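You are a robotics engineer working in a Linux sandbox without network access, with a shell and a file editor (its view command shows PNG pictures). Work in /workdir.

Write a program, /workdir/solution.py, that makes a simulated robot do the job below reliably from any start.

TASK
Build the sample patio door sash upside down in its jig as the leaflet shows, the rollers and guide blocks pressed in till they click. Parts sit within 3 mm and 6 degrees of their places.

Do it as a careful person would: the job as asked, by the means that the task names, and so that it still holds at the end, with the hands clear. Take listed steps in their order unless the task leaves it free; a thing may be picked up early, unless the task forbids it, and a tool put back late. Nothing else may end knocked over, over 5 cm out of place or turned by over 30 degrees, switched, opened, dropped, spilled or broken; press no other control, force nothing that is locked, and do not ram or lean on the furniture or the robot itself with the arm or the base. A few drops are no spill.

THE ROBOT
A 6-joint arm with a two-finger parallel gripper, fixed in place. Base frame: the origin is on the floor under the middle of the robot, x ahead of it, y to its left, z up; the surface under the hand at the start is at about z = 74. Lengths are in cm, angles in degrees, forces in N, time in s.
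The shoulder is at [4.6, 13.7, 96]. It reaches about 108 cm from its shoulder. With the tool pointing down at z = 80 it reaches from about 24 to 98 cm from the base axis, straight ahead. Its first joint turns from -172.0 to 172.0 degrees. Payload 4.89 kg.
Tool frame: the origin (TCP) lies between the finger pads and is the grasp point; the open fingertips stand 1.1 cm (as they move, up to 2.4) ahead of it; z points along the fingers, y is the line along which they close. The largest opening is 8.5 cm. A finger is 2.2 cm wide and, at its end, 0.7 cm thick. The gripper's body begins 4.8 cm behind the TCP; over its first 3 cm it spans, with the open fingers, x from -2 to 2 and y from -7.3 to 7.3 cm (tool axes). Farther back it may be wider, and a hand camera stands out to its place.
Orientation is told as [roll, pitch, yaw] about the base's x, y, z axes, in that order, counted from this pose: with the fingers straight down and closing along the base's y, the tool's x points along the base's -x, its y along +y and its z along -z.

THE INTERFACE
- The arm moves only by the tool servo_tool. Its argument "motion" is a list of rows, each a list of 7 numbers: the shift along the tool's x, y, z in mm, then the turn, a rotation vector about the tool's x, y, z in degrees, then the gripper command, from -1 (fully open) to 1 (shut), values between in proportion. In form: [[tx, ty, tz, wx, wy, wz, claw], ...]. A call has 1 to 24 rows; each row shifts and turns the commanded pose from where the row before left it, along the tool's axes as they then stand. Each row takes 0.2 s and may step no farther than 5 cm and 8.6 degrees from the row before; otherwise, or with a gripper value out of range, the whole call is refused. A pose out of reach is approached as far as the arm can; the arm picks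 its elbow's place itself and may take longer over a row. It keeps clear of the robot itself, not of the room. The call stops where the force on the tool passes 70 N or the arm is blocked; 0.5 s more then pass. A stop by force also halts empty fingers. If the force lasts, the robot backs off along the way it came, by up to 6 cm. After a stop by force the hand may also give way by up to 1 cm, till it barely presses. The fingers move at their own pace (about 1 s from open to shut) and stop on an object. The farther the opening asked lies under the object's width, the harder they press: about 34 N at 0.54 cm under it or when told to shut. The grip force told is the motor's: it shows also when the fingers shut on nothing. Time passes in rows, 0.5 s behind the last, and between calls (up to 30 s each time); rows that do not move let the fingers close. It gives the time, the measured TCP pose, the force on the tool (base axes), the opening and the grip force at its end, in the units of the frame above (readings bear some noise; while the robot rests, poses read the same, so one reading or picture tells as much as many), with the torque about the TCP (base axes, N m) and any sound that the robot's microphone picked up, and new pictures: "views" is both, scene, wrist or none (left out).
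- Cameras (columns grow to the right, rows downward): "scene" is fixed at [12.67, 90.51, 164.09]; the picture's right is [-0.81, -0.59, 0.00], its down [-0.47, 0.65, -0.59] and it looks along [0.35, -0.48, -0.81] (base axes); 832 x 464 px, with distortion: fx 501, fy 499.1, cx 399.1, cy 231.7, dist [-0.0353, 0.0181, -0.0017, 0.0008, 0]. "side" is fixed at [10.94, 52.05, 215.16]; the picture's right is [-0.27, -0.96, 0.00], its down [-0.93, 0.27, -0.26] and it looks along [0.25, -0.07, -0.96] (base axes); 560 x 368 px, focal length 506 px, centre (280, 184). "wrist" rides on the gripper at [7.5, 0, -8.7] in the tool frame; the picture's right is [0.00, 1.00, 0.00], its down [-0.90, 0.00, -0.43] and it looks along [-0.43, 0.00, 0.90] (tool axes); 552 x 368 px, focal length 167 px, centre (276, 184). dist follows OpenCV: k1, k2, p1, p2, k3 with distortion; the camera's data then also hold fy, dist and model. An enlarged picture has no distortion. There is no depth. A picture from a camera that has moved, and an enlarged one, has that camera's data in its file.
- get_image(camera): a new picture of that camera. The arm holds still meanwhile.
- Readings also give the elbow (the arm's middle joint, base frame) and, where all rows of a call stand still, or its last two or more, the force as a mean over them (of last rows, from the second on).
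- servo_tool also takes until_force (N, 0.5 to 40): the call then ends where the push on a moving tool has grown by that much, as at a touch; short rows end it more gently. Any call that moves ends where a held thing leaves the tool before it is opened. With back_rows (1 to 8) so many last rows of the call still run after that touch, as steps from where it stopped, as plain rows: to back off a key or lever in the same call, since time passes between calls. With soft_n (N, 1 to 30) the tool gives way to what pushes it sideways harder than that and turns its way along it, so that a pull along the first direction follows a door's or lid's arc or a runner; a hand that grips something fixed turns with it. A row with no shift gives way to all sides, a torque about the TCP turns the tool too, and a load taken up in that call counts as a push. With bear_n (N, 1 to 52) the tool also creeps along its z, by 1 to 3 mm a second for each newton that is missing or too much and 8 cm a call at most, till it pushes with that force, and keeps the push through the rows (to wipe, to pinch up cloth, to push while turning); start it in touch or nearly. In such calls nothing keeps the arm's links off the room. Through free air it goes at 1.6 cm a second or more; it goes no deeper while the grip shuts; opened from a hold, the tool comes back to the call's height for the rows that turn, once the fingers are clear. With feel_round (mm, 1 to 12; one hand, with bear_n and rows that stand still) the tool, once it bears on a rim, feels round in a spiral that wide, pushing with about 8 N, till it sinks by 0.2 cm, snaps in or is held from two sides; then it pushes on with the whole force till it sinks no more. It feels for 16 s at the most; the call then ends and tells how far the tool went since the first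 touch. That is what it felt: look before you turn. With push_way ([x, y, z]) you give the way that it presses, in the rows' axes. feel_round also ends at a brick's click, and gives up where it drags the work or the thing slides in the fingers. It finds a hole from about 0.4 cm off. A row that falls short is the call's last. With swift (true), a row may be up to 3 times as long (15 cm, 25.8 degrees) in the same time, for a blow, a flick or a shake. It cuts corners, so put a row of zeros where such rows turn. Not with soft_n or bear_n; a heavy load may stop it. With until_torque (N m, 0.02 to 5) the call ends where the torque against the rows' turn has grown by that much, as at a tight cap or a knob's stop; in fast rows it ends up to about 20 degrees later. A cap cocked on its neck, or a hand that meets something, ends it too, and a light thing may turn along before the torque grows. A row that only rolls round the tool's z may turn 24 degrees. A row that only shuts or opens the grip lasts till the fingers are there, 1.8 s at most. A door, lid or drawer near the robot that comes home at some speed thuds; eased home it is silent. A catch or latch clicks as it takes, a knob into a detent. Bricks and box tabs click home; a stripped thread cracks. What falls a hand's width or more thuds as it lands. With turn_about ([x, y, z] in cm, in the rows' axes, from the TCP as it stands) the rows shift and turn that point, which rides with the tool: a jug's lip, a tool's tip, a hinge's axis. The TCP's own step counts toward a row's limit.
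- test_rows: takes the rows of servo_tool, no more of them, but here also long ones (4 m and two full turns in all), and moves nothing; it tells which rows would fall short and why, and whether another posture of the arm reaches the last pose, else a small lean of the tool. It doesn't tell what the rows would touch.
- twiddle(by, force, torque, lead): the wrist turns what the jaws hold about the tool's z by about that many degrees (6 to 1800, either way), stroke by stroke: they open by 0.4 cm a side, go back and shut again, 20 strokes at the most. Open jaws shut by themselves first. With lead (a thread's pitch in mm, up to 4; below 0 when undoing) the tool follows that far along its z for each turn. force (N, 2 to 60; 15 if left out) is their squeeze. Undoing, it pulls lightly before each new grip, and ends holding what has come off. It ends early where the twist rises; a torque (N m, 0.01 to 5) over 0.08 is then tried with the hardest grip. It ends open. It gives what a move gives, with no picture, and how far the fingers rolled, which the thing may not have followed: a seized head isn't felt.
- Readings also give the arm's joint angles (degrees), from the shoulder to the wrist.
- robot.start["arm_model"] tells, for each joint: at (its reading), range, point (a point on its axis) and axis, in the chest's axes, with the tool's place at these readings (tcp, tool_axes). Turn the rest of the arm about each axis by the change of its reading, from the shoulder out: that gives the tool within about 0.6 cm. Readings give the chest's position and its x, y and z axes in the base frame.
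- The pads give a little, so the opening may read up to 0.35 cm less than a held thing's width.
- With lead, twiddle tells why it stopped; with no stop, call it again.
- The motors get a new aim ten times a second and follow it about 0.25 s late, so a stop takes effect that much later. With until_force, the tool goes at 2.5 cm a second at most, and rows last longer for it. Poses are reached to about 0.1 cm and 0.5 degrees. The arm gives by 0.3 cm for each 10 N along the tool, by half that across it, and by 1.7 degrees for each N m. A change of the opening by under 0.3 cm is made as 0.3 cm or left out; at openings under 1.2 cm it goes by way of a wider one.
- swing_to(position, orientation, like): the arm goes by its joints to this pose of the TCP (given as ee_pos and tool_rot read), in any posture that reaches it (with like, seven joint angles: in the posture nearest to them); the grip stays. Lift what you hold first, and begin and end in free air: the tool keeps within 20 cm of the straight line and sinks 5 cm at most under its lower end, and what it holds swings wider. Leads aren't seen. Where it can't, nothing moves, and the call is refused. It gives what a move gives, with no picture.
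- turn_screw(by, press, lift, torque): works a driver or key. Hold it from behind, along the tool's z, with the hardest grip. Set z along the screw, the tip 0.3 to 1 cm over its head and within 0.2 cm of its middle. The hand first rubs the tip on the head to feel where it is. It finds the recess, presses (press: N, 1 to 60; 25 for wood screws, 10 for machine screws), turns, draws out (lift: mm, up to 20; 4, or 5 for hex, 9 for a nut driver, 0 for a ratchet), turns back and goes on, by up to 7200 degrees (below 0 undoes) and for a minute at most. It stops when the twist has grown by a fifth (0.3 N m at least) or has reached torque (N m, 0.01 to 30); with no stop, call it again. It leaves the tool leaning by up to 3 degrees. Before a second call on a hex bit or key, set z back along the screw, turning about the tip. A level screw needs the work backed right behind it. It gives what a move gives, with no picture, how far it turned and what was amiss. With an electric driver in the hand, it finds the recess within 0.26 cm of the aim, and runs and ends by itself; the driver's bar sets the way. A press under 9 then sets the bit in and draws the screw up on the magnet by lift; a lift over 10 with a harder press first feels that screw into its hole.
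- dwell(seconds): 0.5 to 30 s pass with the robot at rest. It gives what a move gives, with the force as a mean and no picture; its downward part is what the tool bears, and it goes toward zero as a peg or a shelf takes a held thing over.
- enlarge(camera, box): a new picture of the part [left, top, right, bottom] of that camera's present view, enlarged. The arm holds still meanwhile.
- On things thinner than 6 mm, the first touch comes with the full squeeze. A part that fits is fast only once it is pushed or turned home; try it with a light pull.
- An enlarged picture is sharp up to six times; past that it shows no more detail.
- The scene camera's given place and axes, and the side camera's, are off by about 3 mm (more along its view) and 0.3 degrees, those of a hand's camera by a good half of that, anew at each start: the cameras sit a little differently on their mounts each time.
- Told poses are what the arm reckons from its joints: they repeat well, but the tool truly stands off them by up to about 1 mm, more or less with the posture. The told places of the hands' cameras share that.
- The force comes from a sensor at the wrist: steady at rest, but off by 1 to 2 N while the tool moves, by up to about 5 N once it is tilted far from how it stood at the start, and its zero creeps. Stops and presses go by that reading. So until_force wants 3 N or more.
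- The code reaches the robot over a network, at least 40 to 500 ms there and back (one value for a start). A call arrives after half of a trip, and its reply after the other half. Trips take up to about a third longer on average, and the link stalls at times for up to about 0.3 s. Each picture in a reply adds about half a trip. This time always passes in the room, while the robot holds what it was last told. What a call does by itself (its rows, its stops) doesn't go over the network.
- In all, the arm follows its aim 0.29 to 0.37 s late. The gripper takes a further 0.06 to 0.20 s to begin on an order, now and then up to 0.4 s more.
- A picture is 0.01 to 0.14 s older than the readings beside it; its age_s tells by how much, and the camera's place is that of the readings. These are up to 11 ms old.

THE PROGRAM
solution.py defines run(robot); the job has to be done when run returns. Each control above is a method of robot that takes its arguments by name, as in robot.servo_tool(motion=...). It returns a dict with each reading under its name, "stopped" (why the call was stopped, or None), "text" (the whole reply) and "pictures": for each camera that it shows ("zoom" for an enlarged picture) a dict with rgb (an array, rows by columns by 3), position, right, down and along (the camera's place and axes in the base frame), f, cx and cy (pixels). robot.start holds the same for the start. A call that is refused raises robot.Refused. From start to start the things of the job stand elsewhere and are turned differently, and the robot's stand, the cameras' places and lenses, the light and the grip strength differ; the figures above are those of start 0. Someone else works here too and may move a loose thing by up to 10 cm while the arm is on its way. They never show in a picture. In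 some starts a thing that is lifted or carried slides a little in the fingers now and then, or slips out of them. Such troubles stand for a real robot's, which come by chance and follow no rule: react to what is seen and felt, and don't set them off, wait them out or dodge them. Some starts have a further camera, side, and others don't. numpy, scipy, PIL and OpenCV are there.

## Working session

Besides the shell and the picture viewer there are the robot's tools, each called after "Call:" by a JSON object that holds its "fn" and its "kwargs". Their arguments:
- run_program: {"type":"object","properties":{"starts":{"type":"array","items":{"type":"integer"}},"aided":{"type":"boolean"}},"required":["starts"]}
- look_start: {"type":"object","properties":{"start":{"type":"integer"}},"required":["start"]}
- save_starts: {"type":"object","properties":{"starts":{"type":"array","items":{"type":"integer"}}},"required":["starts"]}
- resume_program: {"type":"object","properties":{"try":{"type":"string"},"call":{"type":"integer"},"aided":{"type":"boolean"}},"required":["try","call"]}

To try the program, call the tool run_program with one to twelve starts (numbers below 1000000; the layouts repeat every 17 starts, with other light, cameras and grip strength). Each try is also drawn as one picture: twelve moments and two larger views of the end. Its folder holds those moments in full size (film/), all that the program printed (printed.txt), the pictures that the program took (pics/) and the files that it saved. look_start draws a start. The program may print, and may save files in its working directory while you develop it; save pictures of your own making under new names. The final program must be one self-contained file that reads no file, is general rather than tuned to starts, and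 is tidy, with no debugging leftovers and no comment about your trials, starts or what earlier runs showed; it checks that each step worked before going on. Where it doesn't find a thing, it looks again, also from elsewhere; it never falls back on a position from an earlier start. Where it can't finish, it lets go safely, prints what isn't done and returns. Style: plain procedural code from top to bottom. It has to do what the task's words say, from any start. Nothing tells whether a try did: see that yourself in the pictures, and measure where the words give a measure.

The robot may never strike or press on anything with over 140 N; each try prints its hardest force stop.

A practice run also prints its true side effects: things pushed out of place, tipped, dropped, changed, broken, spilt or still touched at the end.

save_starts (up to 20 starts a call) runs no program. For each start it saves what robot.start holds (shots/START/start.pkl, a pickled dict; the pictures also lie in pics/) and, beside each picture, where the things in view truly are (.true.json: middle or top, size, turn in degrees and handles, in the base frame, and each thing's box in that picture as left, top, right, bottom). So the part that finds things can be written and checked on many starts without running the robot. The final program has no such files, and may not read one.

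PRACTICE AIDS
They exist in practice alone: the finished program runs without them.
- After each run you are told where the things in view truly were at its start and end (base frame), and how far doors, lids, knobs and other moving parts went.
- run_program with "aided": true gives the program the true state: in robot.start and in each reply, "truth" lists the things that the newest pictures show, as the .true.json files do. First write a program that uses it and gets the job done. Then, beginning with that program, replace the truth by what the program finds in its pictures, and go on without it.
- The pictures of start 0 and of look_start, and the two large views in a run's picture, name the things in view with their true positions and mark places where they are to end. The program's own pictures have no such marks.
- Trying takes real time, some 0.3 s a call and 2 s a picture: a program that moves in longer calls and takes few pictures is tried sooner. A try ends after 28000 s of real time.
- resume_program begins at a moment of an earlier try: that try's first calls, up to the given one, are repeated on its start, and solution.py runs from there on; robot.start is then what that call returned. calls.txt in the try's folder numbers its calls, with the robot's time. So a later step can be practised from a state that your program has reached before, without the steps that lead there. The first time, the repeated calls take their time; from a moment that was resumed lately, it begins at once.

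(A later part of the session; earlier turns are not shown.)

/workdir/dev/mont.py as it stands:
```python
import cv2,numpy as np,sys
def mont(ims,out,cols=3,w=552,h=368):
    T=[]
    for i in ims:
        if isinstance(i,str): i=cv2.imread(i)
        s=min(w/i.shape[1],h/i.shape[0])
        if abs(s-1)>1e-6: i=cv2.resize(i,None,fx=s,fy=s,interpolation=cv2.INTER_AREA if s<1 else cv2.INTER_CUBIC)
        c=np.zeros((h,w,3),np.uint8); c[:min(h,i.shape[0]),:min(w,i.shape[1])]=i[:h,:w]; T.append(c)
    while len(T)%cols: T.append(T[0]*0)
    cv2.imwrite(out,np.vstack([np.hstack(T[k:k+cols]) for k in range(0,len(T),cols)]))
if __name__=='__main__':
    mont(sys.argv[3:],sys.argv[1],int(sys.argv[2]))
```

```bash
cd /workdir; sed -n '655,730p' runs/059_start0/o.txt | cut -c1-230; tail -5 runs/059_start0/calls.txt | cut -c1-600; cat runs/059_start0/printed.txt | tail
```

```text
[78] STEP dust seal dust seal 3.76 pick [43.14  4.06 77.87] [180.  -15.  -63.6] place [58.75 43.15 97.37] [180.  -15.  -89.7] 1.14 0.00 True
[78]   servo 1  [0.09 0.3 ] t1119.5 [58.7, 52.46, 100.23] [0.1, 0.3, 90.4] F[0.7, 0.0, -0.4] w3.19  
[78]   servo 12  [0.1  0.23] t1122.9 [48.92, 22.35, 90.1] [-3.9, 5.5, 102.2] F[0.3, 0.5, 0.3] w3.19  
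[78]   servo 7 {'until_force': 12} [0.15 0.37] t1132.4 [42.66, 4.89, 81.84] [0.2, 15.3, 116.5] F[0.3, 0.3, -0.1] w3.19  
[78]   servo 3  [0.15 0.44] t1134.0 [42.65, 4.91, 81.85] [0.3, 15.3, 116.6] F[0.3, 0.2, 0.1] w3.19  
[78] look dust seal [43.39  3.63 75.19] [  0.    0.  116.7] [32. 26. -1. -2. -2.  2.] 0.69 80 shift [0.06 0.26] ERR [ 0.09  0.03 -0.01] yaw 116.7/-63.0 tilt 0.0/0
[78]   servo 3  [0.02 0.32] t1136.1 [42.66, 5.04, 81.72] [-0.1, 14.7, 116.8] F[0.3, 0.7, 0.1] w3.19  
[78]   servo 9 {'until_force': 8} [0.03 0.31] t1138.9 [43.11, 4.12, 77.87] [-0.1, 14.7, 116.7] F[0.2, -0.1, 0.3] w3.19  
[78]   servo 1  [0.04 0.32] t1140.7 [43.1, 4.12, 77.86] [-0.1, 14.7, 116.8] F[0.2, -0.1, 0.4] w1.36  
[78]   servo 2  [0.04 0.31] t1142.1 [43.1, 4.12, 79.35] [-0.1, 14.7, 116.7] F[0.1, 0.2, -0.6] w1.36  
[78]   servo 22  [0.08 0.4 ] t1146.3 [52.73, 19.07, 101.76] [-0.3, 14.7, 116.7] F[-0.2, 0.2, -0.2] w0.0 stopped in row 16: the held thing left the tool; the commanded pose is now the measured on heard: thud
[78] DROP dust seal [53.01 18.65 99.1 ] [ -0.    0.  116.8]
[78]   servo 3 {'until_force': 12} [0.13 0.34] t1148.8 [52.68, 19.04, 104.77] [-0.2, 14.7, 116.7] F[-0.1, 0.1, -0.3] w1.0  
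[78]   servo 3  [0.12 0.36] t1150.4 [52.7, 19.04, 104.77] [-0.1, 14.7, 116.9] F[0.0, 0.4, 0.0] w1.0  
[78]   alt 0.04 0.05 [0.51 0.  ] ERR [-13.58  -6.1   26.77] yaw 116.9/-85.0 tilt 0.4/180
[78] hold dust seal [ 0.01 -0.    0.  ] [ 0. -0.  0.] 0.04 50 ERR [-13.35  -6.54  26.9 ] yaw 116.9/-85.0 tilt 0.4/180 prior ERR [-13.36  -6.53  26.9 ]
[78]   servo 12  [0.05 0.2 ] t1154.4 [55.56, 16.64, 91.3] [0.2, 8.9, 56.4] F[0.6, 0.1, 0.4] w1.0  
[78]   servo 12 {'until_force': 12} [0.06 0.14] t1160.5 [55.22, 14.06, 79.38] [-0.1, 14.9, -0.1] F[0.4, -0.3, 1.1] w1.0  
[78]   servo 3  [0.06 0.31] t1162.1 [55.22, 14.06, 79.39] [-0.2, 14.9, -0.3] F[0.5, -0.1, 0.7] w1.0  
[79]   alt 0.04 0.05 [0.51 0.  ] ERR [-11.17 -11.04   1.4 ] yaw -0.2/-85.0 tilt 0.1/180
[79] hold dust seal [ 0.02 -0.    0.  ] [0. 0. 0.] 0.04 51 ERR [-11.66 -11.04   1.53] yaw -0.2/-85.0 tilt 0.1/180 prior ERR [-11.65 -11.03   1.52]
[79]   servo 3  [0.1  0.19] t1164.2 [55.13, 13.99, 78.46] [-0.2, 14.9, -0.1] F[0.6, -0.1, 0.9] w1.0  
[79]   servo 6 {'until_force': 4} [0.14 0.19] t1166.4 [55.1, 13.96, 77.43] [-0.2, 14.9, -0.1] F[0.4, -0.2, 1.1] w1.0  
[79]   servo 1  [0.14 0.19] t1167.9 [55.1, 13.96, 77.43] [-0.2, 14.9, -0.1] F[0.3, -0.3, 1.5] w2.21  
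[79]   servo 6  [0.13 0.19] t1170.1 [56.15, 13.93, 81.91] [-0.2, 14.9, -0.1] F[0.6, -0.2, 0.4] w2.21  
[79]   servo 3  [0.12 0.24] t1171.7 [56.15, 13.94, 81.93] [-0.2, 14.9, 0.1] F[0.3, -0.2, 0.2] w2.21  
[79] look dust seal [54.57 13.99 75.79] [ 0.9 90.   0. ] [-22. -24. -22. -13. -15. -23.] 0.03 49 shift [ 0.61 90.  ] ERR [-11.83 -11.11   0.59] yaw 179.1/-85.0 tilt 90.0/180
[79]   servo 5  [0.14 0.14] t1174.2 [56.13, 13.87, 97.98] [0.0, 15.0, 0.1] F[0.6, 0.2, 0.2] w2.21  
538 1167.9 s servo_tool
539 1170.1 s servo_tool
540 1171.7 s servo_tool
541 1172.0 s enlarge
542 1174.2 s servo_tool
Stopped: row 1 steps farther than a row can; nothing moved
While clearing away: the dust seal is not where it was
Not done: dust seal
```

```bash
cd /workdir; cat src/c_vision.py | sed -n 1,176p
```

```text
# ---------------------------------------------------------------- pictures

NOMINAL_MOUNT = frame((7.5, 0, -8.75), (0, -25.5, 0)) @ turned(z=90)


def view_of(picture, on_hand):
    """A picture with its camera, the tool's pose and the boxes of the robot that may show in it."""
    told = frame(picture['position'])
    told[:3, :3] = Rotation.from_matrix(np.array([picture[k] for k in ('right', 'down', 'along')]).T).as_matrix()
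    tool, hand = told @ inv(NOMINAL_MOUNT) if on_hand else arm.aim, hand_boxes(arm.opening)
    return Record(image=picture['rgb'].astype('f4'), told=told, on_hand=on_hand, tool=tool,
                  focal=np.array([picture['f'], picture.get('fy', picture['f'])]),
                  centre=np.array([picture['cx'], picture['cy']]) - 0.5, dist=picture.get('dist'),
                  robot=tool @ hand[4:] if on_hand else arm_boxes(joints_for(tool)[0], hand)[0])


def camera_of(view):
    return view.told @ (arm.mount_error if view.on_hand else world.scene_error)


def project(view, points, camera=None):
    camera = camera_of(view) if camera is None else camera
    local = (points - camera[:3, 3]) @ camera[:3, :3]
    flat = local[..., :2] / np.maximum(local[..., 2:], 1e-3)
    if view.dist is not None:
        r2 = (flat ** 2).sum(-1, keepdims=True)
        flat = flat * (1 + view.dist[0] * r2 + view.dist[1] * r2 ** 2)
    return flat * view.focal + view.centre


def sample(image, pixels, outside=np.nan):
    pixels = pixels.astype('f4')
    return cv2.remap(image, pixels[..., 0], pixels[..., 1], cv2.INTER_LINEAR, borderValue=(outside,) * 4)


def enlarged(camera, whole, pixel, zoom):
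    size = np.array(whole.image.shape[1::-1])
    half = size / zoom / 2
    pixel = np.clip(pixel, half, size - half)
    reply = robot.enlarge(camera=camera, box=[int(v) for v in (*pixel - half, *pixel + half)])
    return view_of(reply['pictures']['zoom'], whole.on_hand)


def photo(zoom=1.75, middle=None):
    """An enlarged picture from the hand's camera, around a point or of all ahead of the fingers."""
    whole = arm.whole_view
    pixel = (whole.centre[0], 0) if middle is None else project(whole, np.asarray(middle), arm.aim @ NOMINAL_MOUNT)
    view = enlarged('wrist', whole, pixel, zoom)
    if arm.load:
        arm.load.pose = view.tool @ arm.hold
    return view


def scene_photo(middle, height):
    """An enlarged picture from the fixed camera that takes in a height around a point."""
    whole = world.whole_view
    zoom = len(whole.image) * norm(middle - whole.told[:3, 3]) / whole.focal[0] / height
    return enlarged('scene', whole, project(whole, middle), zoom)


# ---------------------------------------------------------------- fitting shapes to edges

def hidden(points, eye, solids):
    covered = np.zeros(len(points), bool)
    for solid in solids:
        if not len(points) or ((np.vstack([points, eye]) @ solid[:, :3].T).min(0) > solid[:, 3]).any():
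            continue
        here, there = points @ solid[:, :3].T - solid[:, 3], solid[:, :3] @ eye - solid[:, 3]
        cross = here / np.where(np.abs(here - there) < 1e-9, 1e-9, here - there)
        enter = np.where(here > 0, np.where(there > 0, 2, cross), 0).max(1)
        leave = np.where((here <= 0) & (there > 0), cross, 1).min(1)
        covered |= enter < leave
    return covered


def blockers(view, *ignored):
    """The solids that may hide something in a view: the robot and the other things."""
    return np.array([solid_of(b) for b in [*view.robot, *(t.pose @ b for t in others(*ignored) for b in t.kind.opaque)]])


def edge_profiles(view, camera, shape, pose, reach, solids):
    """Spots on the visible edges of a shape, and the picture's contrast across each, within reach."""
    eye = apply(inv(pose), camera[:3, 3])
    scale = view.focal[0] / max((pose[:3, 3] - camera[:3, 3]) @ camera[:3, 2], 5)
    start, end, face, other_face = shape.edges.transpose(1, 0, 2)
    counts = np.maximum(1, np.round(norm(end - start, axis=1) * scale / 7)).astype(int)
    edge = np.repeat(np.arange(len(counts)), counts)
    piece = (end - start)[edge] / counts[edge, None]
    spots = start[edge] + piece * (np.arange(len(edge)) - np.repeat(np.cumsum(counts) - counts, counts) + 0.5)[:, None]
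    rays = unit(eye - spots)
    pixels = project(view, apply(pose, spots), camera)
    along = project(view, apply(pose, spots + 0.4 * piece), camera) - pixels
    seen = np.maximum((rays * face[edge]).sum(1), (rays * other_face[edge]).sum(1)) > 0.03
    seen &= ((pixels > 4) & (pixels < np.array(view.image.shape[1::-1]) - 5)).all(1) & (norm(along, axis=1) > 0.6)
    outside = (spots + 0.02 * (face + other_face)[edge])[seen]
    seen[seen] = ~hidden(outside, eye, shape.solids) & ~hidden(apply(pose, outside), camera[:3, 3], solids)
    if not seen.any():
        return None
    pixels, along = pixels[seen], along[seen]
    across = unit(along)[:, ::-1] * [1, -1]
    reach = max(reach * scale, 1.5)
    offsets = np.arange(-np.ceil(reach) - 3, np.ceil(reach) + 3.1, 0.5)
    strip = (pixels[:, None, None] + offsets[:, None, None] * across[:, None, None]
             + np.linspace(-1, 1, 5)[:, None] * along[:, None, None])
    strip = np.clip(strip, 0, np.array(view.image.shape[1::-1]) - 1.01).reshape(len(pixels), -1, 2)
    colours = sample(view.image, strip, 0).reshape(len(pixels), -1, 5, 3).mean(2)
    contrast = 2 * norm(gaussian_filter1d(colours, 1.6, axis=1, order=1), axis=2)
    return Record(spots=spots[seen], pixels=pixels, across=across, offsets=offsets, contrast=contrast, reach=reach)


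def match_edges(view, camera, shape, pose, reach, solids):
    """Adds to the profiles where the nearest clear edge of the picture lies, and how sure that is."""
    found = edge_profiles(view, camera, shape, pose, reach, solids)
    if found is None:
        return None
    contrast, offsets = found.contrast, found.offsets[1:-1]
    peaks = (contrast[:, 1:-1] >= contrast[:, :-2]) & (contrast[:, 1:-1] > contrast[:, 2:]) & (np.abs(offsets) <= found.reach)
    scores = peaks * contrast[:, 1:-1] ** 0.6 * np.exp(-1.2 * (offsets / found.reach) ** 2)
    best, rows = scores.argmax(1), np.arange(len(scores))
    before, peak, after = (contrast[rows, best + k] for k in range(3))
    offset = offsets[best] + 0.25 * (before - after) / np.minimum(before - 2 * peak + after, -1e-6)
    found.weight = (scores.max(1) > 0) * peak ** 2 / (peak ** 2 + 5 ** 2)
    found.pixels = found.pixels + np.where(found.weight > 0, offset, 0)[:, None] * found.across
    return found


def fit_edges(layout, spread, reaches, guess=0):
    """Finds the values that make shapes fit the edges in pictures.

    layout(values) lists (view, camera, shape, pose, hiding solids); spread is how far each
    value may be from zero. Gives the values, and for each spot on the edges how well it then fits.
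    """
    spread = np.array(spread, float)
    values = np.zeros(len(spread)) + guess
    for reach in reaches:
        matches = [match_edges(*item[:4], reach, item[4]) for item in layout(values)]
        if not any(matches):
            return values, np.zeros(1)

        def misses(trial):
            return np.concatenate([((project(view, apply(pose, m.spots), camera) - m.pixels) * m.across).sum(1)
                                   for (view, camera, _, pose, _), m in zip(layout(trial), matches) if m])

        sure = np.concatenate([m.weight for m in matches if m])
        tolerance = np.concatenate([np.full(len(m.weight), max(0.2 * m.reach, 0.5)) for m in matches if m])
        miss = misses(values)
        slopes = np.stack([(misses(values + 1e-3 * d) - miss) / 1e-3 for d in np.eye(len(values))], 1)
        change = 0 * values
        for widen in (4, 3, 2, 1, 1, 1, 1):
            weight = sure / (1 + ((miss + slopes @ change) / (widen * tolerance)) ** 2)
            change = -np.linalg.solve(slopes.T @ (slopes * weight[:, None]) + np.diag(spread ** -2),
                                      slopes.T @ (weight * miss) + values / spread ** 2)
        values = values + change
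    return values, sure * np.exp(-(miss + slopes @ change) ** 2 / 2)


def fit_pose(thing, pose, views, spread, reaches, pivot=None, masks=()):
    """Refines the pose of a thing; spread is its freedom along and about the axes of the pivot or the room.

    Edges inside the masks, which are boxes, are left out.
    """
    pivot = frame(pose[:3, 3]) if pivot is None else pivot
    solids = [[*blockers(view, thing), *map(solid_of, masks)] for view in views]
    free = np.nonzero(spread)[0]

    def placed(values):
        full = np.zeros(6)
        full[free] = values
        return pivot @ frame(full[:3], full[3:]) @ inv(pivot) @ pose

    values, fits = fit_edges(
        lambda values: [(v, camera_of(v), thing.kind.shape, placed(values), s) for v, s in zip(views, solids)],
        np.array(spread)[free], reaches)
    return Record(pose=placed(values), quality=fits.mean(), evidence=(fits - 0.3).sum(), count=len(fits))
```

```bash
cd /workdir; cat src/d_survey.py
```

```text
# ---------------------------------------------------------------- finding the bench

BENCH_DEPTH, BENCH_WIDTH = 48, 84
BENCH_TINT = np.array([0.05, -0.2])


def tints(image):
    """Brightness, red over green and blue over green, all as logarithms."""
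    logs = np.log(image + 10)
    return np.stack([logs.mean(-1), logs[..., 0] - logs[..., 1], logs[..., 2] - logs[..., 1]], -1)


def grid(pose, half_x, half_y, cell):
    x, y = np.meshgrid(*[np.arange(-half + cell / 2, half, cell) for half in (half_x, half_y)], indexing='ij')
    return apply(pose, np.stack([x, y, 0 * x], -1))


def find_bench(view):
    """The pose of the middle of the beige bench top; its x points to the wall."""
    outline = np.zeros((BENCH_DEPTH + 8, BENCH_WIDTH + 8), 'f4')
    outline[4:-4, 4:-4] = 1
    front, sides = np.zeros_like(outline), np.zeros_like(outline)
    front[3:5, 4:-4] = 0.5 / BENCH_WIDTH
    sides[4:-4, [3, 4, -5, -4]] = 0.25 / BENCH_DEPTH
    patch = outline / outline.sum() - 0.5 * (1 - outline) / (1 - outline).sum()
    best = (-np.inf, None)
    for yaw in range(-15, 16, 3):
        points = grid(frame((60, 0, world.top), (0, 0, yaw)), 70, 120, 1)
        seen = tints(sample(view.image, project(view, points)))
        beige = np.nan_to_num(np.exp(-(((seen[..., 1:] - BENCH_TINT) / 0.11) ** 2).sum(-1) / 2)).astype('f4')
        steps = [np.minimum(np.nan_to_num(norm(np.gradient(seen, axis=k), axis=-1)), 0.15).astype('f4') for k in (0, 1)]
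        score = cv2.filter2D(beige, -1, patch) + cv2.filter2D(steps[0], -1, 2 * front) + cv2.filter2D(steps[1], -1, 2 * sides)
        if score.max() > best[0]:
            best = (score.max(), frame(points.reshape(-1, 3)[score.argmax()] - [0.5, 0.5, 0], (0, 0, yaw)))
    note('bench', float(best[0]), show(best[1]))  #DEV
    return best[1]


def refine_bench(views):
    """The bench's pose, set by its front edge."""
    front = Record(edges=rim(rectangle(BENCH_DEPTH / 2, BENCH_WIDTH / 2), 0.01).edges[1:2], solids=[])
    bench = Record(kind=Record(shape=front))
    fits = [fit_pose(bench, world.bench @ frame((x, 0, 0)), views, (0.2, 0, 0, 0, 0, 0.1), (0.3,)) for x in np.arange(-3, 3.1, 0.3)]
    return max(fits, key=lambda fit: fit.evidence).pose


def keep_out_around(bench):
    """The wall, and the room that things on the neighbouring benches may take up, beyond any part that has strayed there."""
    back, side = BENCH_DEPTH / 2, BENCH_WIDTH / 2
    boxes = [box((back - 0.5, back + 40), (-200, 200), (-70, 150))]
    parts = [inv(bench) @ thing.pose @ thing.kind.bulk for thing in loose_parts()]
    for sign in (-1, 1):
        free = max([side + 2.5] + [sign * part[1, 3] + extent(part)[1] + 1 for part in parts])
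        boxes += [box((-back, back), sign * np.array([free, side + 60]), (0, 11)),
                  box((4, back), sign * np.array([max(free, side + 6), side + 60]), (0, 33))]
    return bench @ np.array(boxes)


def looking(eye, target, yaw):
    """The tool pose with the camera at eye and the fingers parallel to its line of sight to the target."""
    sight = unit(target - eye)
    lean = unit(np.cross([0, 0, -1], sight)) * np.degrees(np.arccos(-sight[2]))
    return frame(eye, lean) @ turned(z=yaw) @ POINTING_DOWN @ frame(-NOMINAL_MOUNT[:3, 3])


def usable(poses, carried, around, margin):
    joints, reached = joints_for(poses)
    boxes = arm_boxes(joints[reached], carried)
    reached[reached] = (clearance(boxes, around) > margin) & (off_bench(boxes) > margin)
    return reached


def look_from(eye, target, yaw, zoom=1.75):
    """A picture of the target from the nearest spot to eye that the arm can get to, or None."""
    inward = unit((arm.shoulder - eye) * [1, 1, 0])
    shifts = sorted((inward * back + [0, 0, up] for back in range(0, 40, 3) for up in range(0, 20, 3)), key=norm)
    poses = np.array([looking(eye + shift, target, yaw) for shift in shifts])
    for pose in poses[usable(poses, carried_boxes(), obstacles(), 2.5)][:3]:
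        if route(arm.aim, pose, carried_boxes(), obstacles()):
            travel(pose)
            return photo(zoom, target if zoom > 1.75 else None)
    return None


def survey_views(shift):
    """Pictures of the whole bench from a row of spots before it and a row above it."""
    spots = [(-25, -28), (6, -30), (6, -6), (-25, -4), (-25, 20), (5, 18), (2, 38), (-25, 40)]
    ends = apply(world.bench, [(0, -30, 0), (0, 30, 0)])
    if norm(ends - arm.aim[:3, 3], axis=1).argmin():
        spots.reverse()
    return with_colours([look_from(apply(world.bench, (x + shift, y - shift, 42)), apply(world.bench, (-5, 0.8 * y, 0)), 0)
                         for x, y in spots])


def calibrate(views):
    """Finds how the hand's camera really sits, from pictures of the jig with the hand turned different ways."""
    solids = [blockers(view, world.jig) for view in views]
    jig = fit_pose(world.jig, world.jig.pose, views[-4:], FLAT, (0.7, 0.5)).pose

    def poses(values):
        return frame(values[:3], values[3:6]), jig @ frame(values[6:9], (0, 0, values[9]))

    def layout(values):
        error, pose = poses(values)
        return [(view, view.told @ error, JIG.shape, pose, s) for view, s in zip(views, solids)]

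    def attempt(x, y):
        return fit_edges(layout, [0.1] * 3 + [0.15] * 3 + [1, 1, 0.03, 3], (0.4, 0.3, 0.25, 0.15, 0.1, 0.1), np.r_[x, y, np.zeros(8)])

    values, fits = max(itertools.starmap(attempt, [(0, 0), *rectangle(0.25, 0.25)]), key=lambda fit: fit[1].mean())
    note('calibration', values, float(fits.mean()))  #DEV
    arm.mount_error, world.jig.pose = poses(values)


def calibrate_scene(view, things):
    """Finds how the fixed camera really looks, from things whose places are known. Tells whether they fit."""
    solids = [blockers(view, thing) for thing in things]

    def error(values):
        return frame(values[:3], values[3:])

    def layout(values):
        return [(view, view.told @ error(values), thing.kind.shape, thing.pose, s) for thing, s in zip(things, solids)]

    tries = [fit_edges(layout, [0.1, 0.1, 0.15, 0.3, 0.3, 0.1], (0.5, 0.3, 0.2, 0.12), np.r_[0, 0, 0, x, y, 0])
             for x, y in itertools.product((-0.6, -0.3, 0, 0.3, 0.6), repeat=2)]
    values, fits = max(tries, key=lambda fit: fit[1].mean())
    note('scene calibration', values, float(fits.mean()), len(fits))  #DEV
    world.scene_error = error(values)
    return fits.mean() > 0.4 and len(fits) > 60


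# ---------------------------------------------------------------- finding things on the bench

CELL = 0.25
SLICE = (BENCH_DEPTH / 2 + 3, BENCH_WIDTH / 2 + 9)
FLAT = (1, 1, 0, 0, 0, 8)


def ramp(values, low, high):
    return np.clip((values - low) / (high - low), 0, 1)


def against_bench(view):
    """The tints of a view, less those of the bare bench nearby."""
    seen = tints(cv2.GaussianBlur(view.image, (0, 0), 0.8))
    on_bench = sample(seen, project(view, grid(world.bench, 23, 41, 0.5))).reshape(-1, 3)
    on_bench = on_bench[norm(on_bench[:, 1:] - BENCH_TINT, axis=1) < 0.2]
    seen -= np.median(on_bench if len(on_bench) > 50 else seen.reshape(-1, 3), 0)
    for _ in range(2):
        small = seen[2::4, 2::4]
        bare = np.exp(-((small / [0.25, 0.035, 0.05]) ** 2).sum(-1, keepdims=True)).astype('f4')
        drift = cv2.GaussianBlur(small * bare, (0, 0), 10) / (cv2.GaussianBlur(bare, (0, 0), 10)[..., None] + 0.02)
        seen -= cv2.resize(drift, seen.shape[1::-1])
    return seen


def colour_maps(view):
    """For each colour, how well a pixel goes with it: 1 if it has it, 0 on the bench, 0.4 on other things."""
    light, red, blue = against_bench(view).transpose(2, 0, 1)
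    dark = ramp(3 * (red + blue) - light, 0.5, 0.75) * ramp(light, -0.25, -0.4)
    neutral = ramp(blue - red / 2, 0.05, 0.11)
    silver = neutral * ramp(light, -0.75, -0.55)
    maps = dict(dark=dark, silver=silver, white=silver * ramp(light, -0.3, -0.05), grey=silver * ramp(light, 0.2, 0),
                wood=ramp(red - blue, 0.12, 0.22) * ramp(light, -1.1, -0.8))
    other = 0.4 * np.max([neutral, *maps.values()], 0)
    return {colour: np.maximum(share, other).astype('f4') for colour, share in maps.items()}


def with_colours(views):
    """The views that could be taken, each with its maps of colours."""
    return [Record(**vars(view), colours=colour_maps(view)) for view in views if view]


def covered(view, boxes):
    """The pixels that some boxes take up."""
    mask = np.zeros(view.image.shape[:2], 'u1')
    camera = camera_of(view)
    corners = np.array(list(itertools.product((-1, 1), repeat=3)))
    lattice = np.array([a + (b - a) * k / 8 for a, b in itertools.combinations(corners, 2) if norm(a - b) == 2 for k in range(9)])
    for some_box in boxes:
        points = apply(some_box, lattice)
        points = points[(points - camera[:3, 3]) @ camera[:3, 2] > 1]
        if len(points):
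            cv2.fillConvexPoly(mask, cv2.convexHull(np.round(project(view, points)).astype('i4')), 1)
    return cv2.dilate(mask, np.ones((3, 3))) > 0


def unexplained(view, colour, things):
    """A view's map of a colour, with gaps where the robot and some things are."""
    return np.where(covered(view, [*view.robot, *(t.pose @ b for t in things for b in t.kind.boxes)]), np.nan, view.colours[colour])


def colour_slice(views, maps, height):
    """How well all views agree on a colour, over a plane at some height above the bench."""
    points = grid(raised(world.bench, height), *SLICE, CELL)
    corners = points[[0, 0, -1, -1], [0, -1, 0, -1]]
    cells = np.array([[0, 0], [1, 0], [0, 1], [1, 1]]) * (np.array(points.shape[1::-1]) - 1)
    logs = []
    for view, share in zip(views, maps):
        camera = camera_of(view)
        lens = np.array([[view.focal[0], 0, view.centre[0]], [0, view.focal[1], view.centre[1]], [0, 0, 1]])
        warp = np.linalg.lstsq(np.c_[cells, np.ones(4)], apply(inv(camera), corners) @ lens.T, rcond=None)[0].T
        logs.append(np.log(0.08 + cv2.warpPerspective(share, warp, points.shape[1::-1], borderValue=np.nan,
                                                      flags=cv2.INTER_LINEAR | cv2.WARP_INVERSE_MAP)))
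    count = np.isfinite(logs).sum(0)
    return np.where(count > 0, np.exp((np.nansum(logs, 0) + 0.5 * np.log(0.3)) / (count + 0.5)) - 0.08, 0).astype('f4')


def rectangles_in(plane, half, yaws, wanted, open_sides=(0, 1, 2, 3)):
    """Where rectangles of a size stand out from a slice: (score, pose on the bench), best first."""
    span = int(norm(plane.shape)) + 1
    inner = np.maximum(np.round((np.array(half) - 0.2) / CELL).astype(int), 1)
    near = inner + 3
    far = near + 3
    strips = [(near[0], far[0], -inner[1], inner[1]), (-far[0], -near[0], -inner[1], inner[1]),
              (-inner[0], inner[0], near[1], far[1]), (-inner[0], inner[0], -far[1], -near[1])]
    peaks, edge = [], far.max()
    for yaw in yaws:
        warp = cv2.getRotationMatrix2D((span / 2 - 0.5, span / 2 - 0.5), yaw, 1)
        warp[:, 2] += np.array(plane.shape[::-1]) / 2 - span / 2
        sums = cv2.integral(np.pad(cv2.warpAffine(plane, warp, (span, span), flags=cv2.INTER_LINEAR | cv2.WARP_INVERSE_MAP), edge),
                            sdepth=cv2.CV_32F)

        def mean(top, bottom, left, right):
            a, b, c, d = (sums[edge + i:edge + i + span, edge + j:edge + j + span] for i in (top, bottom) for j in (left, right))
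            return (a - b - c + d) / ((bottom - top) * (right - left))

        sides = np.array([mean(*strips[k]) for k in open_sides])
        score = mean(-inner[0], inner[0], -inner[1], inner[1]) - 0.5 * (sides.max(0) + sides.mean(0))
        for _ in range(wanted):
            _, best, _, (column, row) = cv2.minMaxLoc(score)
            cv2.circle(score, (column, row), int(max(inner.min() * 2, inner.max(), 6)), -1, -1)
            peaks.append((best, world.bench @ turned(z=yaw) @ frame(np.array([row - span / 2, column - span / 2, 0]) * CELL)))
    chosen = []
    for score, pose in sorted(peaks, key=lambda peak: -peak[0]):
        if score > 0.15 and all(norm(pose[:3, 3] - other[:3, 3]) > max(min(half), 0.5 * max(half), 1.5) for _, other in chosen):
            chosen.append((score, pose))
    return chosen[:wanted]


def part_of(kind, pose):
    return Record(kind=kind, pose=pose, built=False, doubtful=False, merit=0, shifts=0)


def same_pose(kind, a, b, distance=0.5, angle=10):
    return any((apart(a, b @ turn) < (distance, angle)).all() for turn in kind.alike)


def resting_ways(kind):
    """Turns that bring each axis of a thing up, leaving out those that make no difference."""
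    if kind in (JIG, HOLDER):
        return [turned()]
    return [turned(), turned(x=90), turned(y=90)][:2 if kind.half[0] == kind.half[1] else 3]


def standing(kind, way, foot):
    """The pose of a thing that stands in a way on a spot."""
    return foot @ frame((0, 0, np.abs(way[2, :3]) @ kind.half)) @ way


def on_wheel(kind, pose):
    return kind is ROLLER and pose[2, 2] < -0.5


def nearest_way(kind, pose):
    """The way of standing on a face that is most like a pose."""
    return max((way for way in FACES_UP if not on_wheel(kind, way)), key=lambda way: way[2, :3] @ pose[2, :3])


def settled(kind, pose):
    """The pose on the bench that is most like a pose."""
    way = nearest_way(kind, pose)
    return standing(kind, way, level(pose @ inv(way), world.top))


def underside(kind, pose):
    return apply(pose, kind.shape.edges[:, 0])[:, 2].min()


def flips(kind, pose, slack=0.01):
    """The pose of a thing, and the different ones in which it takes up the same room, give or take slack."""
    half, poses = extent(kind.bulk), [pose]
    for turn in [] if kind in (JIG, HOLDER) else CUBE_TURNS:
        other = pose @ frame(kind.bulk[:3, 3]) @ turn @ frame(-kind.bulk[:3, 3])
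        other = raised(other, lowest(pose @ kind.bulk[None]) - lowest(other @ kind.bulk[None]))
        fills = np.abs(extent(turn @ kind.bulk) - half).max() < slack
        if fills and underside(kind, other) > world.top - 0.7 and not any(same_pose(kind, other, p) for p in poses):
            poses.append(other)
    return poses


def colour_at(point, colour, views):
    shares = [sample(view.colours[colour], project(view, point)[None, None])[0, 0] for view in views]
    return np.mean([share for share in shares if np.isfinite(share)] or [0])


def best_fit(thing, poses, views, spread, reaches):
    """The best fit of a thing from several first guesses, whichever way round it is.

    A roller's wheel has to show its colour. The seal looks much the same upside down, which is the less likely way.
    """
    def worth(fit):
        wheel = colour_at(apply(fit.pose, (0, 0, 1.2)), 'wood', views) if thing.kind is ROLLER else 1
        inverted = thing.kind is SEAL and fit.pose[2, 2] < -0.5
        return fit.evidence - abs(fit.evidence) * (0.7 * (1 - wheel) + 0.22 * inverted)

    rough = max((fit_pose(thing, pose, views, spread, reaches[:-1]) for pose in poses), key=lambda fit: fit.evidence)
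    return max((fit_pose(thing, pose, views, spread, reaches[1:]) for pose in flips(thing.kind, rough.pose)), key=worth)


def candidates(kind, way, views, maps, wanted):
    """Things of a kind that may be resting in a way, each with a merit."""
    bulk = standing(kind, way, np.eye(4)) @ kind.bulk
    half = extent(bulk)
    plane = colour_slice(views, maps, bulk[2, 3] + half[2] - 0.15)
    period = 90 if half[0] == half[1] else 180
    spots = rectangles_in(plane, half[:2], np.arange(0, period, np.clip(np.degrees(0.4 / half[:2].max()), 2, 12)), wanted)
    if half[:2].max() < 1.3 * half[:2].min() < 3:
        nudges = [turned(z=yaw) for yaw in range(0, period, 30)]
    else:
        nudges = [frame(np.eye(3)[half[:2].argmin()] * shift) for shift in (0, -0.45, 0.45)]
        nudges += [turned(z=yaw) for yaw in (-3, 3) if half[:2].max() > 4]
    upright_pane = kind is PANE and way[2, 2] > 0.5
    if upright_pane:
        spots += [(0.8, t.pose) for t in world.things if t.kind is HOLDER]
        spots += [(score, raised(spot, BOARD)) for score, spot in spots]
        nudges = [frame((shift, 0, 0), (lean, 0, 0)) for shift in (0, -0.8, 0.8) for lean in (-2, 2)]
    found = []
    for score, spot in spots:
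        thing = part_of(kind, spot)
        poses = [standing(kind, way, spot @ nudge @ frame(bulk[:3, 3] * [-1, -1, 0])) for nudge in nudges]
        fit = best_fit(thing, poses, views, (1, 1, 0, 2, 2, 8) if upright_pane else FLAT, (0.6, 0.35, 0.2))
        thing.pose, thing.quality, thing.merit = fit.pose, fit.quality, score * fit.quality ** 2
        if abs(apply(inv(world.bench), fit.pose[:3, 3])[0]) < BENCH_DEPTH / 2 - 0.3:
            found.append(thing)
    return found


def missing(kind):
    return dict((k.name, count) for k, count in STOCK)[kind.name] - sum(t.kind is kind for t in world.things)


def search(kinds, views):
    """Adds to the known things those of the kinds that the views show."""
    for _ in range(2):
        maps = {kind.name: [unexplained(view, kind.colour, world.things) for view in views] for kind in kinds if missing(kind)}
        found = [thing for kind in kinds if missing(kind) for way in resting_ways(kind)
                 for thing in candidates(kind, way, views, maps[kind.name], missing(kind) + 1 + 3 * world.upset)]
        count = len(world.things)
        for thing in sorted(found, key=lambda t: -t.merit):
            taken = [t.pose @ t.kind.boxes for t in world.things if {t.kind.name, thing.kind.name} != {PANE.name, HOLDER.name}]
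            free = clearance((thing.pose @ thing.kind.boxes)[None], np.concatenate(taken))[0] > -0.3
            if free and thing.merit > .04: note('   cand', thing.kind.name, show(thing.pose), float(thing.quality), float(thing.merit), missing(thing.kind))  #DEV
            if free and missing(thing.kind) and thing.quality > 0.42 and thing.merit > 0.08:
                thing.doubtful = thing.quality < 0.55 and thing.kind not in (JIG, HOLDER)
                world.things.append(thing)
        if len(world.things) == count:
            break


def find_leaflet(views):
    """The leaflet in a list, which is empty if the views do not show it."""
    plane = colour_slice(views, [view.colours['silver'] for view in views], 0.5)
    leaflet = part_of(LEAFLET, world.bench)
    for score, spot in rectangles_in(plane, (1.5, 21), np.arange(-30, 31, 2), 4, open_sides=(1, 3)):
        fit = fit_pose(leaflet, spot @ frame((-1.5, 0, 0)), views, FLAT, (1.5, 1, 0.6, 0.3))
        if abs(apply(inv(world.bench), fit.pose[:3, 3])[0]) < BENCH_DEPTH / 2 - 5 and score * fit.quality > leaflet.merit:
            leaflet.pose, leaflet.merit = fit.pose, score * fit.quality
    return [leaflet] if leaflet.merit > 0.1 else []


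# ---------------------------------------------------------------- finding parts that have fallen

FREE = (0.5, 0.5, 0.5, 8, 8, 8)


def skin_of(kind):
    """Spots on the faces that have a part's colour, and their normals, scaled by each spot's share of the outline."""
    spots, normals = [], []
    for face in (some_box @ turn for some_box in kind.opaque[:1 if kind is ROLLER else None] for turn in FACES_UP):
        half = norm(face[:3, :2], axis=0)
        steps = [(np.arange(count) + 0.5) / count * 2 - 1 for count in np.clip(np.round(half / 0.35), 1, 10)]
        on_face = apply(face, list(itertools.product(*steps, [1])))
        spots += [*on_face]
        normals += [unit(face[:3, 2]) * half.prod() / len(on_face)] * len(on_face)
    return np.array(spots), 4 * np.array(normals) / norm(normals, axis=1).sum()


def stray_colour(kind, views):
    """For each view, where a part's colour shows against the bench, the jig or the holder and is not accounted for."""
    things, top = [t for t in world.things if t.kind.colour != 'wood'], world.bench @ box((-24, 24), (-42, 42), (-0.1, 0))
    return [np.where(covered(view, [top]), unexplained(view, kind.colour, things), np.nan) for view in views]


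def stray_spots(kind, views):
    """The few spots on or a little over the bench that have a part's colour from all sides."""
    heights, maps = (0.6, 1.6, 2.8, 4.2, 6), stray_colour(kind, views)
    shares = np.array([cv2.blur(colour_slice(views, maps, height), (4, 4)) for height in heights]).ravel()
    points = np.array([grid(raised(world.bench, height), *SLICE, CELL) for height in heights]).reshape(-1, 3)
    spots = []
    while len(spots) < 3 and shares.max() > 0.4:
        spots.append(points[shares.argmax()])
        shares[norm((points - spots[-1])[:, :2], axis=1) < 1.5 + kind.half.max()] = 0
    return spots


def best_covers(kind, spot, views, guess):
    """The poses at a spot in which a part's outline best covers its colour, found by trial, and how well they do."""
    spots, normals = skin_of(kind)
    maps = [np.nan_to_num(2 * share - 1, nan=-0.1) for share in stray_colour(kind, views)]
    chance = np.random.default_rng(0)
    levers = np.sqrt((spots ** 2).sum(1).mean() - (spots ** 2).mean(0))

    def cover(turns, places):
        points = spots @ turns.transpose(0, 2, 1) + places[:, None]
        sunk = np.maximum(world.top - points[..., 2].min(1), 0)
        points[..., 2] += sunk[:, None]
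        places[:, 2] += sunk
        areas = np.array([np.einsum('pij,pi->pj', turns, unit(camera_of(view)[:3, 3] - places)) @ normals.T for view in views]).clip(0)
        return (areas * [sample(share, project(view, points), 0) for view, share in zip(views, maps)]).sum(2).mean(0)

    turns = Rotation.from_quat(chance.normal(size=(4000, 4))).as_matrix()
    places = spot - np.einsum('pij,pj->pi', turns, chance.choice(spots, 4000)) + chance.normal(0, 0.4, (4000, 3))
    if guess:
        turns[0], places[0] = guess.pose[:3, :3], guess.pose[:3, 3]
    best = cover(turns, places).argsort()[-12:]
    for noise in np.geomspace(0.6, 0.06, 14):
        steps = chance.normal(0, noise, (12, 50, 6)) * (np.arange(50) > 0)[:, None]
        turns = turns[best].repeat(50, 0) @ Rotation.from_rotvec(steps[..., 3:].reshape(-1, 3) / levers).as_matrix()
        places = (places[best, None] + 0.6 * steps[..., :3]).reshape(-1, 3)
        covers = cover(turns, places)
        best = covers.reshape(12, 50).argmax(1) + 50 * np.arange(12)
    best = best[np.argsort(-covers[best])[:6]]
    return [np.r_[np.c_[turns[k], places[k]], [[0, 0, 0, 1]]] for k in best], covers[best[0]]


def could_rest(kind, pose):
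    """Whether a part at a pose is over the bench, stands on something and is not inside anything."""
    gaps = [clearance((pose @ kind.boxes)[None], t.pose @ t.kind.boxes)[0] for t in world.things]
    over_bench = (np.abs(apply(inv(world.bench), pose[:3, 3])[:2]) < (BENCH_DEPTH / 2 + 0.5, BENCH_WIDTH / 2 + 3)).all()
    return over_bench and min(gaps) > -0.8 - 0.2 * kind.half.max() and min(*gaps, underside(kind, pose) - world.top) < 0.7


def locate(kind, spot, views, guess=None):
    """A part at a spot in whatever pose fits best. It lies flat on the bench if that fits about as well."""
    poses, cover = best_covers(kind, spot, views, guess)
    poses += [guess.pose] if guess else []
    thing = part_of(kind, poses[0])
    fit = best_fit(thing, poses, views, FREE, (0.5, 0.3, 0.2, 0.12))
    flats = [standing(kind, way, level(fit.pose @ inv(way), world.top)) for way in FACES_UP if not on_wheel(kind, way)]
    flat = best_fit(thing, flats, views, FLAT, (0.5, 0.3, 0.2, 0.12))
    fit = flat if flat.quality > 0.9 * fit.quality and flat.count > 0.5 * fit.count else fit
    support = max(cover, 2 * (fit.quality - 0.5) * (fit.count > 150), 0)
    thing.pose, thing.quality, thing.merit = fit.pose, fit.quality, support * fit.quality * could_rest(kind, fit.pose)
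    note('   locate', kind.name, len(views), show(fit.pose), 'cover', float(cover), 'q', float(fit.quality), fit.count, 'merit', float(thing.merit), versus(thing, fit.pose))  #DEV
    return thing


def views_round(spot, large):
    """Close pictures of a spot from the sides from which it can be seen."""
    solids = [solid_of(t.pose @ b) for t in world.things for b in t.kind.boxes]
    eyes = [spot + (32 if large else 24) * turned(z=yaw)[:3, :3] @ unit(np.array([0.7, 0, 1])) for yaw in range(0, 360, 45)]
    eyes = [eye for eye in eyes if not hidden(spot[None] + [0, 0, 0.5], eye, solids)[0]]
    eyes = [spot + [0, 0, 30]] + eyes[::2 if len(eyes) > 5 else 1]
    return with_colours([look_from(eye, spot, 0, 1.8 if large else 3) for eye in eyes])


def find_fallen(views):
    """Takes a close look at the parts that are in doubt, and at spots where a missing part may lie in any pose."""
    checked = []
    for _ in range(8):
        guesses = [t for t in world.things if t.doubtful]
        guesses = guesses or [locate(kind, spot, views) for kind, _ in STOCK[2:] if missing(kind) for spot in stray_spots(kind, views)]
        guesses = [t for t in guesses if t.doubtful or (t.merit > 0.03 and all(apart(t.pose, pose)[0] > 2 for pose in checked))]
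        if not guesses:
            return
        guess = max(guesses, key=lambda t: t.merit)
        checked.append(guess.pose)
        world.things = others(guess)
        unseen = box((-24, 24), (-42, 42), (0, 14 if missing(STILE) or missing(PANE) else 4))
        world.keep_out = np.array([*world.keep_out, *guess.pose @ guess.kind.boxes, world.bench @ unseen])
        close = views_round(guess.pose[:3, 3], guess.kind.half.max() > 3)
        world.keep_out = keep_out_around(world.bench)
        spot = apply(guess.pose, guess.kind.opaque[0][:3, 3])
        found = [locate(kind, spot, close, guess) for kind, _ in STOCK[2:] if missing(kind) and close]
        best = max(found, key=lambda t: t.merit, default=None)
        if best and best.quality > 0.39 and best.merit > (0.12 if best.quality > 0.5 else 0.2):
            world.things.append(best)
```

```bash
cd /workdir; cat dev/lib.py; cat dev/hooks.py; cat dev/m_res.py dev/m_one.py; sed -n '694,760p' runs/059_start2/o.txt | grep -v servo | cut -c1-230; ls runs/059_start2 | head -80
```

```text
import sys,glob,pickle,json,os
sys.path.insert(0,'/workdir/dev')
for _f in sorted(glob.glob('/workdir/src/*.py'))+['/workdir/dev/hooks.py']: exec(compile(open(_f).read(),_f,'exec'))
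def note(*a): print(*[('%.2f' % v if isinstance(v, float) else v) for v in a])
from mont import mont
arm.opening=8.52; arm.mount_error=np.eye(4); world.scene_error=np.eye(4); arm.shoulder=np.array([6,0,96.]); arm.load=None; world.top=74.
def load(f,on_hand=True,opening=8.52):
    p=json.load(open(f.replace('.png','.json'))); p['rgb']=cv2.imread(f)[...,::-1]; arm.opening=opening; return view_of(p,on_hand)
def start(s): return pickle.load(open(f'/workdir/shots/{s}/start.pkl','rb'))
def truth(s): return json.load(open(f'/workdir/shots/{s%17}/pics/000_scene.true.json'))['things']
def bgr(i): return np.ascontiguousarray(np.nan_to_num(i).clip(0,255).astype('u1')[...,::-1])
def zooms(d): return [load(f) for f in sorted(glob.glob(d+'/pics/*zoom.png')) if abs(json.load(open(f.replace('.png','.json')))['position'][2]-74)<62]
def drawbox(im,v,B,col=(0,0,255),k=1):
    C=np.array(list(itertools.product((-1,1),repeat=3)),float); uv=(project(v,apply(B,C))+.5)*k-.5
    for i in range(8):
        for j in range(i):
            if np.abs(C[i]-C[j]).sum()==2: cv2.line(im,tuple((uv[i]*16).astype(int)),tuple((uv[j]*16).astype(int)),col,1,cv2.LINE_AA,4)
def draw(v,items,k=2,crop=None,gain=1):
    im=cv2.resize(bgr(255*(v.image/255)**(1/gain)),None,fx=k,fy=k,interpolation=cv2.INTER_CUBIC); P=[]
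    for s,T in items:
        m=edge_profiles(v,camera_of(v),s,T,.1,[])
        if not m: continue
        for p,a in zip(m.pixels,m.across):
            t=a[::-1]*[1,-1]*1.2; P.append(p)
            cv2.line(im,*[tuple(np.round(((q+.5)*k-.5)*16).astype(int)) for q in (p-t,p+t)],(0,0,255),1,cv2.LINE_AA,4)
    if crop and P:
        lo=np.maximum((np.min(P,0)-crop)*k,0).astype(int); hi=((np.max(P,0)+crop)*k).astype(int); im=im[lo[1]:hi[1],lo[0]:hi[0]]
    return im
world.things=[]
STARTS=(17,1,2,3,5,6,9,11,12,13,32)
NAMES={'head rail':HEAD_RAIL,'corner peg':PEG,'sash stile':STILE,'acrylic pane':PANE,'roller rail':ROLLER_RAIL,'dust seal':SEAL,'sash roller':ROLLER,'guide block':GUIDE}
def true_things(s):
    out=[]
    for t in truth(s):
        if t['name'] in NAMES:
            k=NAMES[t['name']]; out.append(Record(kind=k,built=False,pose=frame(t['centre'],(0,0,t['yaw']))@(turned(x=90) if k is ROLLER else turned())))
    return out
KINDS={k.name:k for k in (HEAD_RAIL,ROLLER_RAIL,PEG,STILE,PANE,ROLLER,GUIDE,SEAL,JIG,HOLDER,LEAFLET)}
def load_world(s):
    w=pickle.load(open(glob.glob(f'/workdir/runs/01[67]_start{s}/w.pkl')[0],'rb'))
    world.things=[Record(kind=KINDS[n],pose=p,shifts=0,built=n=='jig',quality=q,merit=m) for n,p,q,m in w['things']]
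    world.bench=w['bench']; world.top=w['top']; arm.mount_error=w['mount']; arm.aim=w['aim']; arm.load=None; arm.opening=8.52
    world.jig=[t for t in world.things if t.kind is JIG][0]; world.jig.place=np.eye(4); world.built={'jig':world.jig}
    world.keep_out=keep_out_around(world.bench)
def fake_build(step,thing=None):
    thing=thing or [t for t in world.things if t.kind is step.kind and not t.built][0]
    thing.pose=goal_of(step); thing.place=step.place; thing.built=True; world.built[step.name]=thing
def all_grips():
    for kind,_ in STOCK[2:]: kind.grips=grips_of(kind)


import time as _time, warnings; warnings.filterwarnings("ignore", "Gimbal")
np.set_printoptions(precision=2, suppress=True, linewidth=200)
_log = Record(f=None, t0=_time.process_time())
def note(*a):
    if _log.f is None: _log.f = open('o.txt', 'w', buffering=1)
    print('[%.0f]' % (_time.process_time() - _log.t0), *[('%.2f' % v if isinstance(v, float) else v) for v in a], file=_log.f)
def brief(r):
    ex = [l for l in r['text'].split('\n') if l.split(':')[0] not in ('time','ee_pos','tool_rot','ft_force','torque','gripper_width','gripper_force','joint angles','elbow','chest position','chest axes','mean force',"joints allow a turn about the tool's z of") and not l.startswith('stopped')]
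    return 't%s %s %s F%s w%s %s %s' % (r['time'], r['ee_pos'], r['tool_rot'], r['ft_force'], r['gripper_width'], (r['stopped'] or '')[:90], ' '.join(ex) + (' KEYS %s' % [(k, r[k]) for k in r if k not in ('text','pictures','truth') and 'snap' in str(r[k])] if 'snap' in r['text'] else ''))
def show(T):
    return '%s %s' % (np.round(T[:3, 3], 2), np.round(Rotation.from_matrix(T[:3, :3]).as_euler('xyz', degrees=True), 1))
def keep(name, obj):
    import pickle; pickle.dump(obj, open(name + '.pkl', 'wb'))
_TN={'head rail':'head rail','corner peg':'corner peg','stile':'sash stile','pane':'acrylic pane','roller rail':'roller rail','dust seal':'dust seal','roller':'sash roller','guide block':'guide block','pane holder':'pane holder'}
def versus(thing, pose):
    c = [t for t in (getattr(world, 'truth', None) or []) if t['name'] == _TN.get(thing.kind.name)]
    if not c: return ''
    t = min(c, key=lambda t: norm(t['centre'] - pose[:3, 3]))
    return 'ERR %s yaw %.1f/%s tilt %.1f/%s' % (np.round(pose[:3, 3] - t['centre'], 2), np.degrees(np.arctan2(pose[1, 0], pose[0, 0])), t['yaw'], np.degrees(np.arccos(min(1, abs(pose[2, 2])))), t['tilt'])
class Counted:
    def __init__(s, r, n=0): s.r = r; s.n = n; s.start = r.start; s.Refused = r.Refused
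    def __getattr__(s, k):
        f = getattr(s.r, k)
        def g(**a):
            s.n += 1; out = f(**a)
            if isinstance(out, dict) and out.get('truth'): world.truth = out['truth']
            return out
        return g
def _kinds(): return {k.name: k for k in (HEAD_RAIL, ROLLER_RAIL, PEG, STILE, PANE, ROLLER, GUIDE, SEAL, JIG, HOLDER, LEAFLET)}
def dump(tag):
    import pickle
    K = {id(k): n for n, k in _kinds().items()}; K.update({id(s): i for i, s in enumerate(STEPS)})
    class P(pickle.Pickler):
        def persistent_id(s, o):
            if isinstance(o, Record) and id(o) in K: return K[id(o)]
            if isinstance(o, np.ndarray) and o.size > 50000: return 'z' + ' '.join(map(str, o.shape))
    P(open('s_%03d.pkl' % robot.n, 'wb')).dump((vars(arm), vars(world), robot.n)); note('DUMP', robot.n, tag)
def restore(path):
    import pickle
    class U(pickle.Unpickler):
        def persistent_load(s, n): return STEPS[n] if isinstance(n, int) else np.zeros((368, 552, 3), 'f4') if n == 'none' else np.zeros(list(map(int, n[1:].split())), 'f4') if n[0] == 'z' else _kinds()[n]
    a, w, n = U(open(path, 'rb')).load(); vars(arm).update(a); vars(world).update(w)
    for kind, _ in STOCK[2:]: kind.grips = grips_of(kind)
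    world.leaflet = [t for t in world.things if t.kind is LEAFLET][0]; vars(world).setdefault('failed_grips', []); vars(world).setdefault('by_edge', False); vars(arm).setdefault('down', np.array([0,0,1.]))
    return n
def off(t):
    c = [u for u in (getattr(world, 'truth', None) or []) if u['name'] == _TN.get(t.kind.name)]
    return c and t.kind is not HOLDER and 0.4 < min(norm(u['centre'] - t.pose[:3, 3]) for u in c) < 6
def resume(the_robot, path):
    global robot
    robot = Counted(the_robot, restore(path))
def run(the_robot):
    import glob, pickle
    here = np.array(the_robot.start['ee_pos'])
    for path in RESUME:
        resume(the_robot, path)
        if norm(arm.aim[:3, 3] - here) < 0.5: break
    else: raise SystemExit('no dump fits')
    if not hasattr(world, 'whole_view'):
        world.whole_view = view_of(robot.get_image(camera='scene')['pictures']['scene'], False)
    try:
        body()
    except (Trouble, robot.Refused) as trouble:
        print('Stopped:', trouble)
    stand_down()
    print('left', [step.name for step in STEPS if step.name not in world.built])
RESUME=['/workdir/runs/054_start%d/s_%03d.pkl'%a for a in ((125,317),(125,389),(128,339))]
def body():
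    world.bench[0,3]=world.jig.pose[0,3]+3.03; world.keep_out = keep_out_around(world.bench)
    n=len(world.built)
    global steps_left
    old=steps_left
    steps_left=lambda: old() if len(world.built)==n else []
    build()
[108] TROUBLE the guide block slipped out of the fingers
[108] DUMP 577 second guide block upset
[108] lean [0.04 0.05] [ 409.24  -96.93   -3.76 -181.18  -23.84] ERR [ 0.03  0.12 -0.03] yaw 90.3/-90.0 tilt 0.1/0
[110]    cand guide block [55.91  3.9  75.04] [180.   -0.  -65.5] 0.66 0.24 1
[110]    cand guide block [52.24 81.51 75.04] [179.9  90.    0. ] 0.41 0.07 0
[110]    cand guide block [52.3  81.26 75.04] [ 0.   0.  55.5] 0.39 0.06 0
[110]    cand guide block [58.6  79.46 75.04] [ 0.  0. 16.] 0.39 0.06 0
[110]    cand guide block [58.65 79.56 75.04] [  0.    0.  118.6] 0.37 0.05 0
[110]    cand guide block [68.37 81.65 75.04] [ 0.   0.  43.1] 0.35 0.05 0
[110]    cand guide block [71.38 81.84 75.04] [ 0.   0.  35.1] 0.32 0.04 0
[110]    cand guide block [68.17 81.95 75.04] [ 90.    0.  105.8] 0.32 0.04 0
[110] survey: missing [] []
[110] DUMP 594 second guide block
[113] STEP second guide block guide block 7.65 pick [55.91  3.9  77.28] [-180.     0.  -155.5] place [75.56  1.01 77.28] [180.   0. 180.] 1.36 0 False
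[113] look guide block [55.93  3.86 75.04] [180.   -0.  -64.7] [ 37.   7. -10.  -9. -13.   2.] 0.69 95 shift [0.04 0.81] ERR [ 0.13  0.06 -0.06] yaw -64.7/25.0 tilt 0.0/180
[113]   alt 0.48 0.48 [0. 0.] ERR [0.07 0.1  0.02] yaw -89.7/0.0 tilt 0.1/180
[113] hold guide block [ 0.03  0.   -0.  ] [-0.  0.  0.] 0.48 71 ERR [0.07 0.1  0.02] yaw -89.7/0.0 tilt 0.1/180 prior ERR [0.1  0.1  0.02] yaw -
[113] look guide block [75.59  0.97 75.04] [-180.     0.   -90.3] [ 32.   3. -12. -13. -11.  -1.] 0.64 94 shift [0.05 0.35] ERR [ 0.09  0.07 -0.06] yaw -90.3/0.0 tilt 0.0/180
[113] DUMP 612 second guide block
[116] STEP second guide block guide block 7.25 pick [75.59  0.97 77.28] [-180.    -0.   179.7] place [79.55 15.01 77.28] [180.   0. 180.] 1.36 0 False
[116] look guide block [75.58  0.96 75.04] [-180.     0.   -90.4] [ 29.   8. -11.  -8. -14.   1.] 0.61 94 shift [0.01 0.02] ERR [ 0.08  0.06 -0.06] yaw -90.4/0.0 tilt 0.0/180
[116]   alt 0.44 0.44 [0. 0.] ERR [0.02 0.08 0.07] yaw -89.9/0.0 tilt 0.2/180
[116] hold guide block [0.11 0.   0.  ] [-0. -0.  0.] 0.44 73 ERR [0.02 0.08 0.07] yaw -89.9/0.0 tilt 0.2/180 prior ERR [0.14 0.08 0.07] yaw -
[116] look guide block [79.65 15.04 75.04] [180.    0.  -90.1] [ 32.   2. -14. -16. -12.   0.] 0.64 94 shift [0.11 0.09] ERR [ 0.05  0.04 -0.06] yaw -90.1/0.0 tilt 0.0/180
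[116] DUMP 630 second guide block
[118] TROUBLE there is no way to take the second guide block
[118] DUMP 630 second guide block upset
calls.txt
film
film.png
o.txt
pics
printed.txt
s_038.pkl
s_055.pkl
s_077.pkl
s_083.pkl
s_105.pkl
s_129.pkl
s_150.pkl
s_174.pkl
s_196.pkl
s_219.pkl
s_245.pkl
s_261.pkl
s_278.pkl
s_300.pkl
s_314.pkl
s_331.pkl
s_351.pkl
s_373.pkl
s_389.pkl
s_406.pkl
s_424.pkl
s_447.pkl
s_475.pkl
s_489.pkl
s_506.pkl
s_537.pkl
s_563.pkl
s_577.pkl
s_594.pkl
s_612.pkl
s_630.pkl
s_647.pkl
s_664.pkl
s_681.pkl
s_698.pkl
s_715.pkl
s_732.pkl
s_749.pkl
s_776.pkl
solution.py
```

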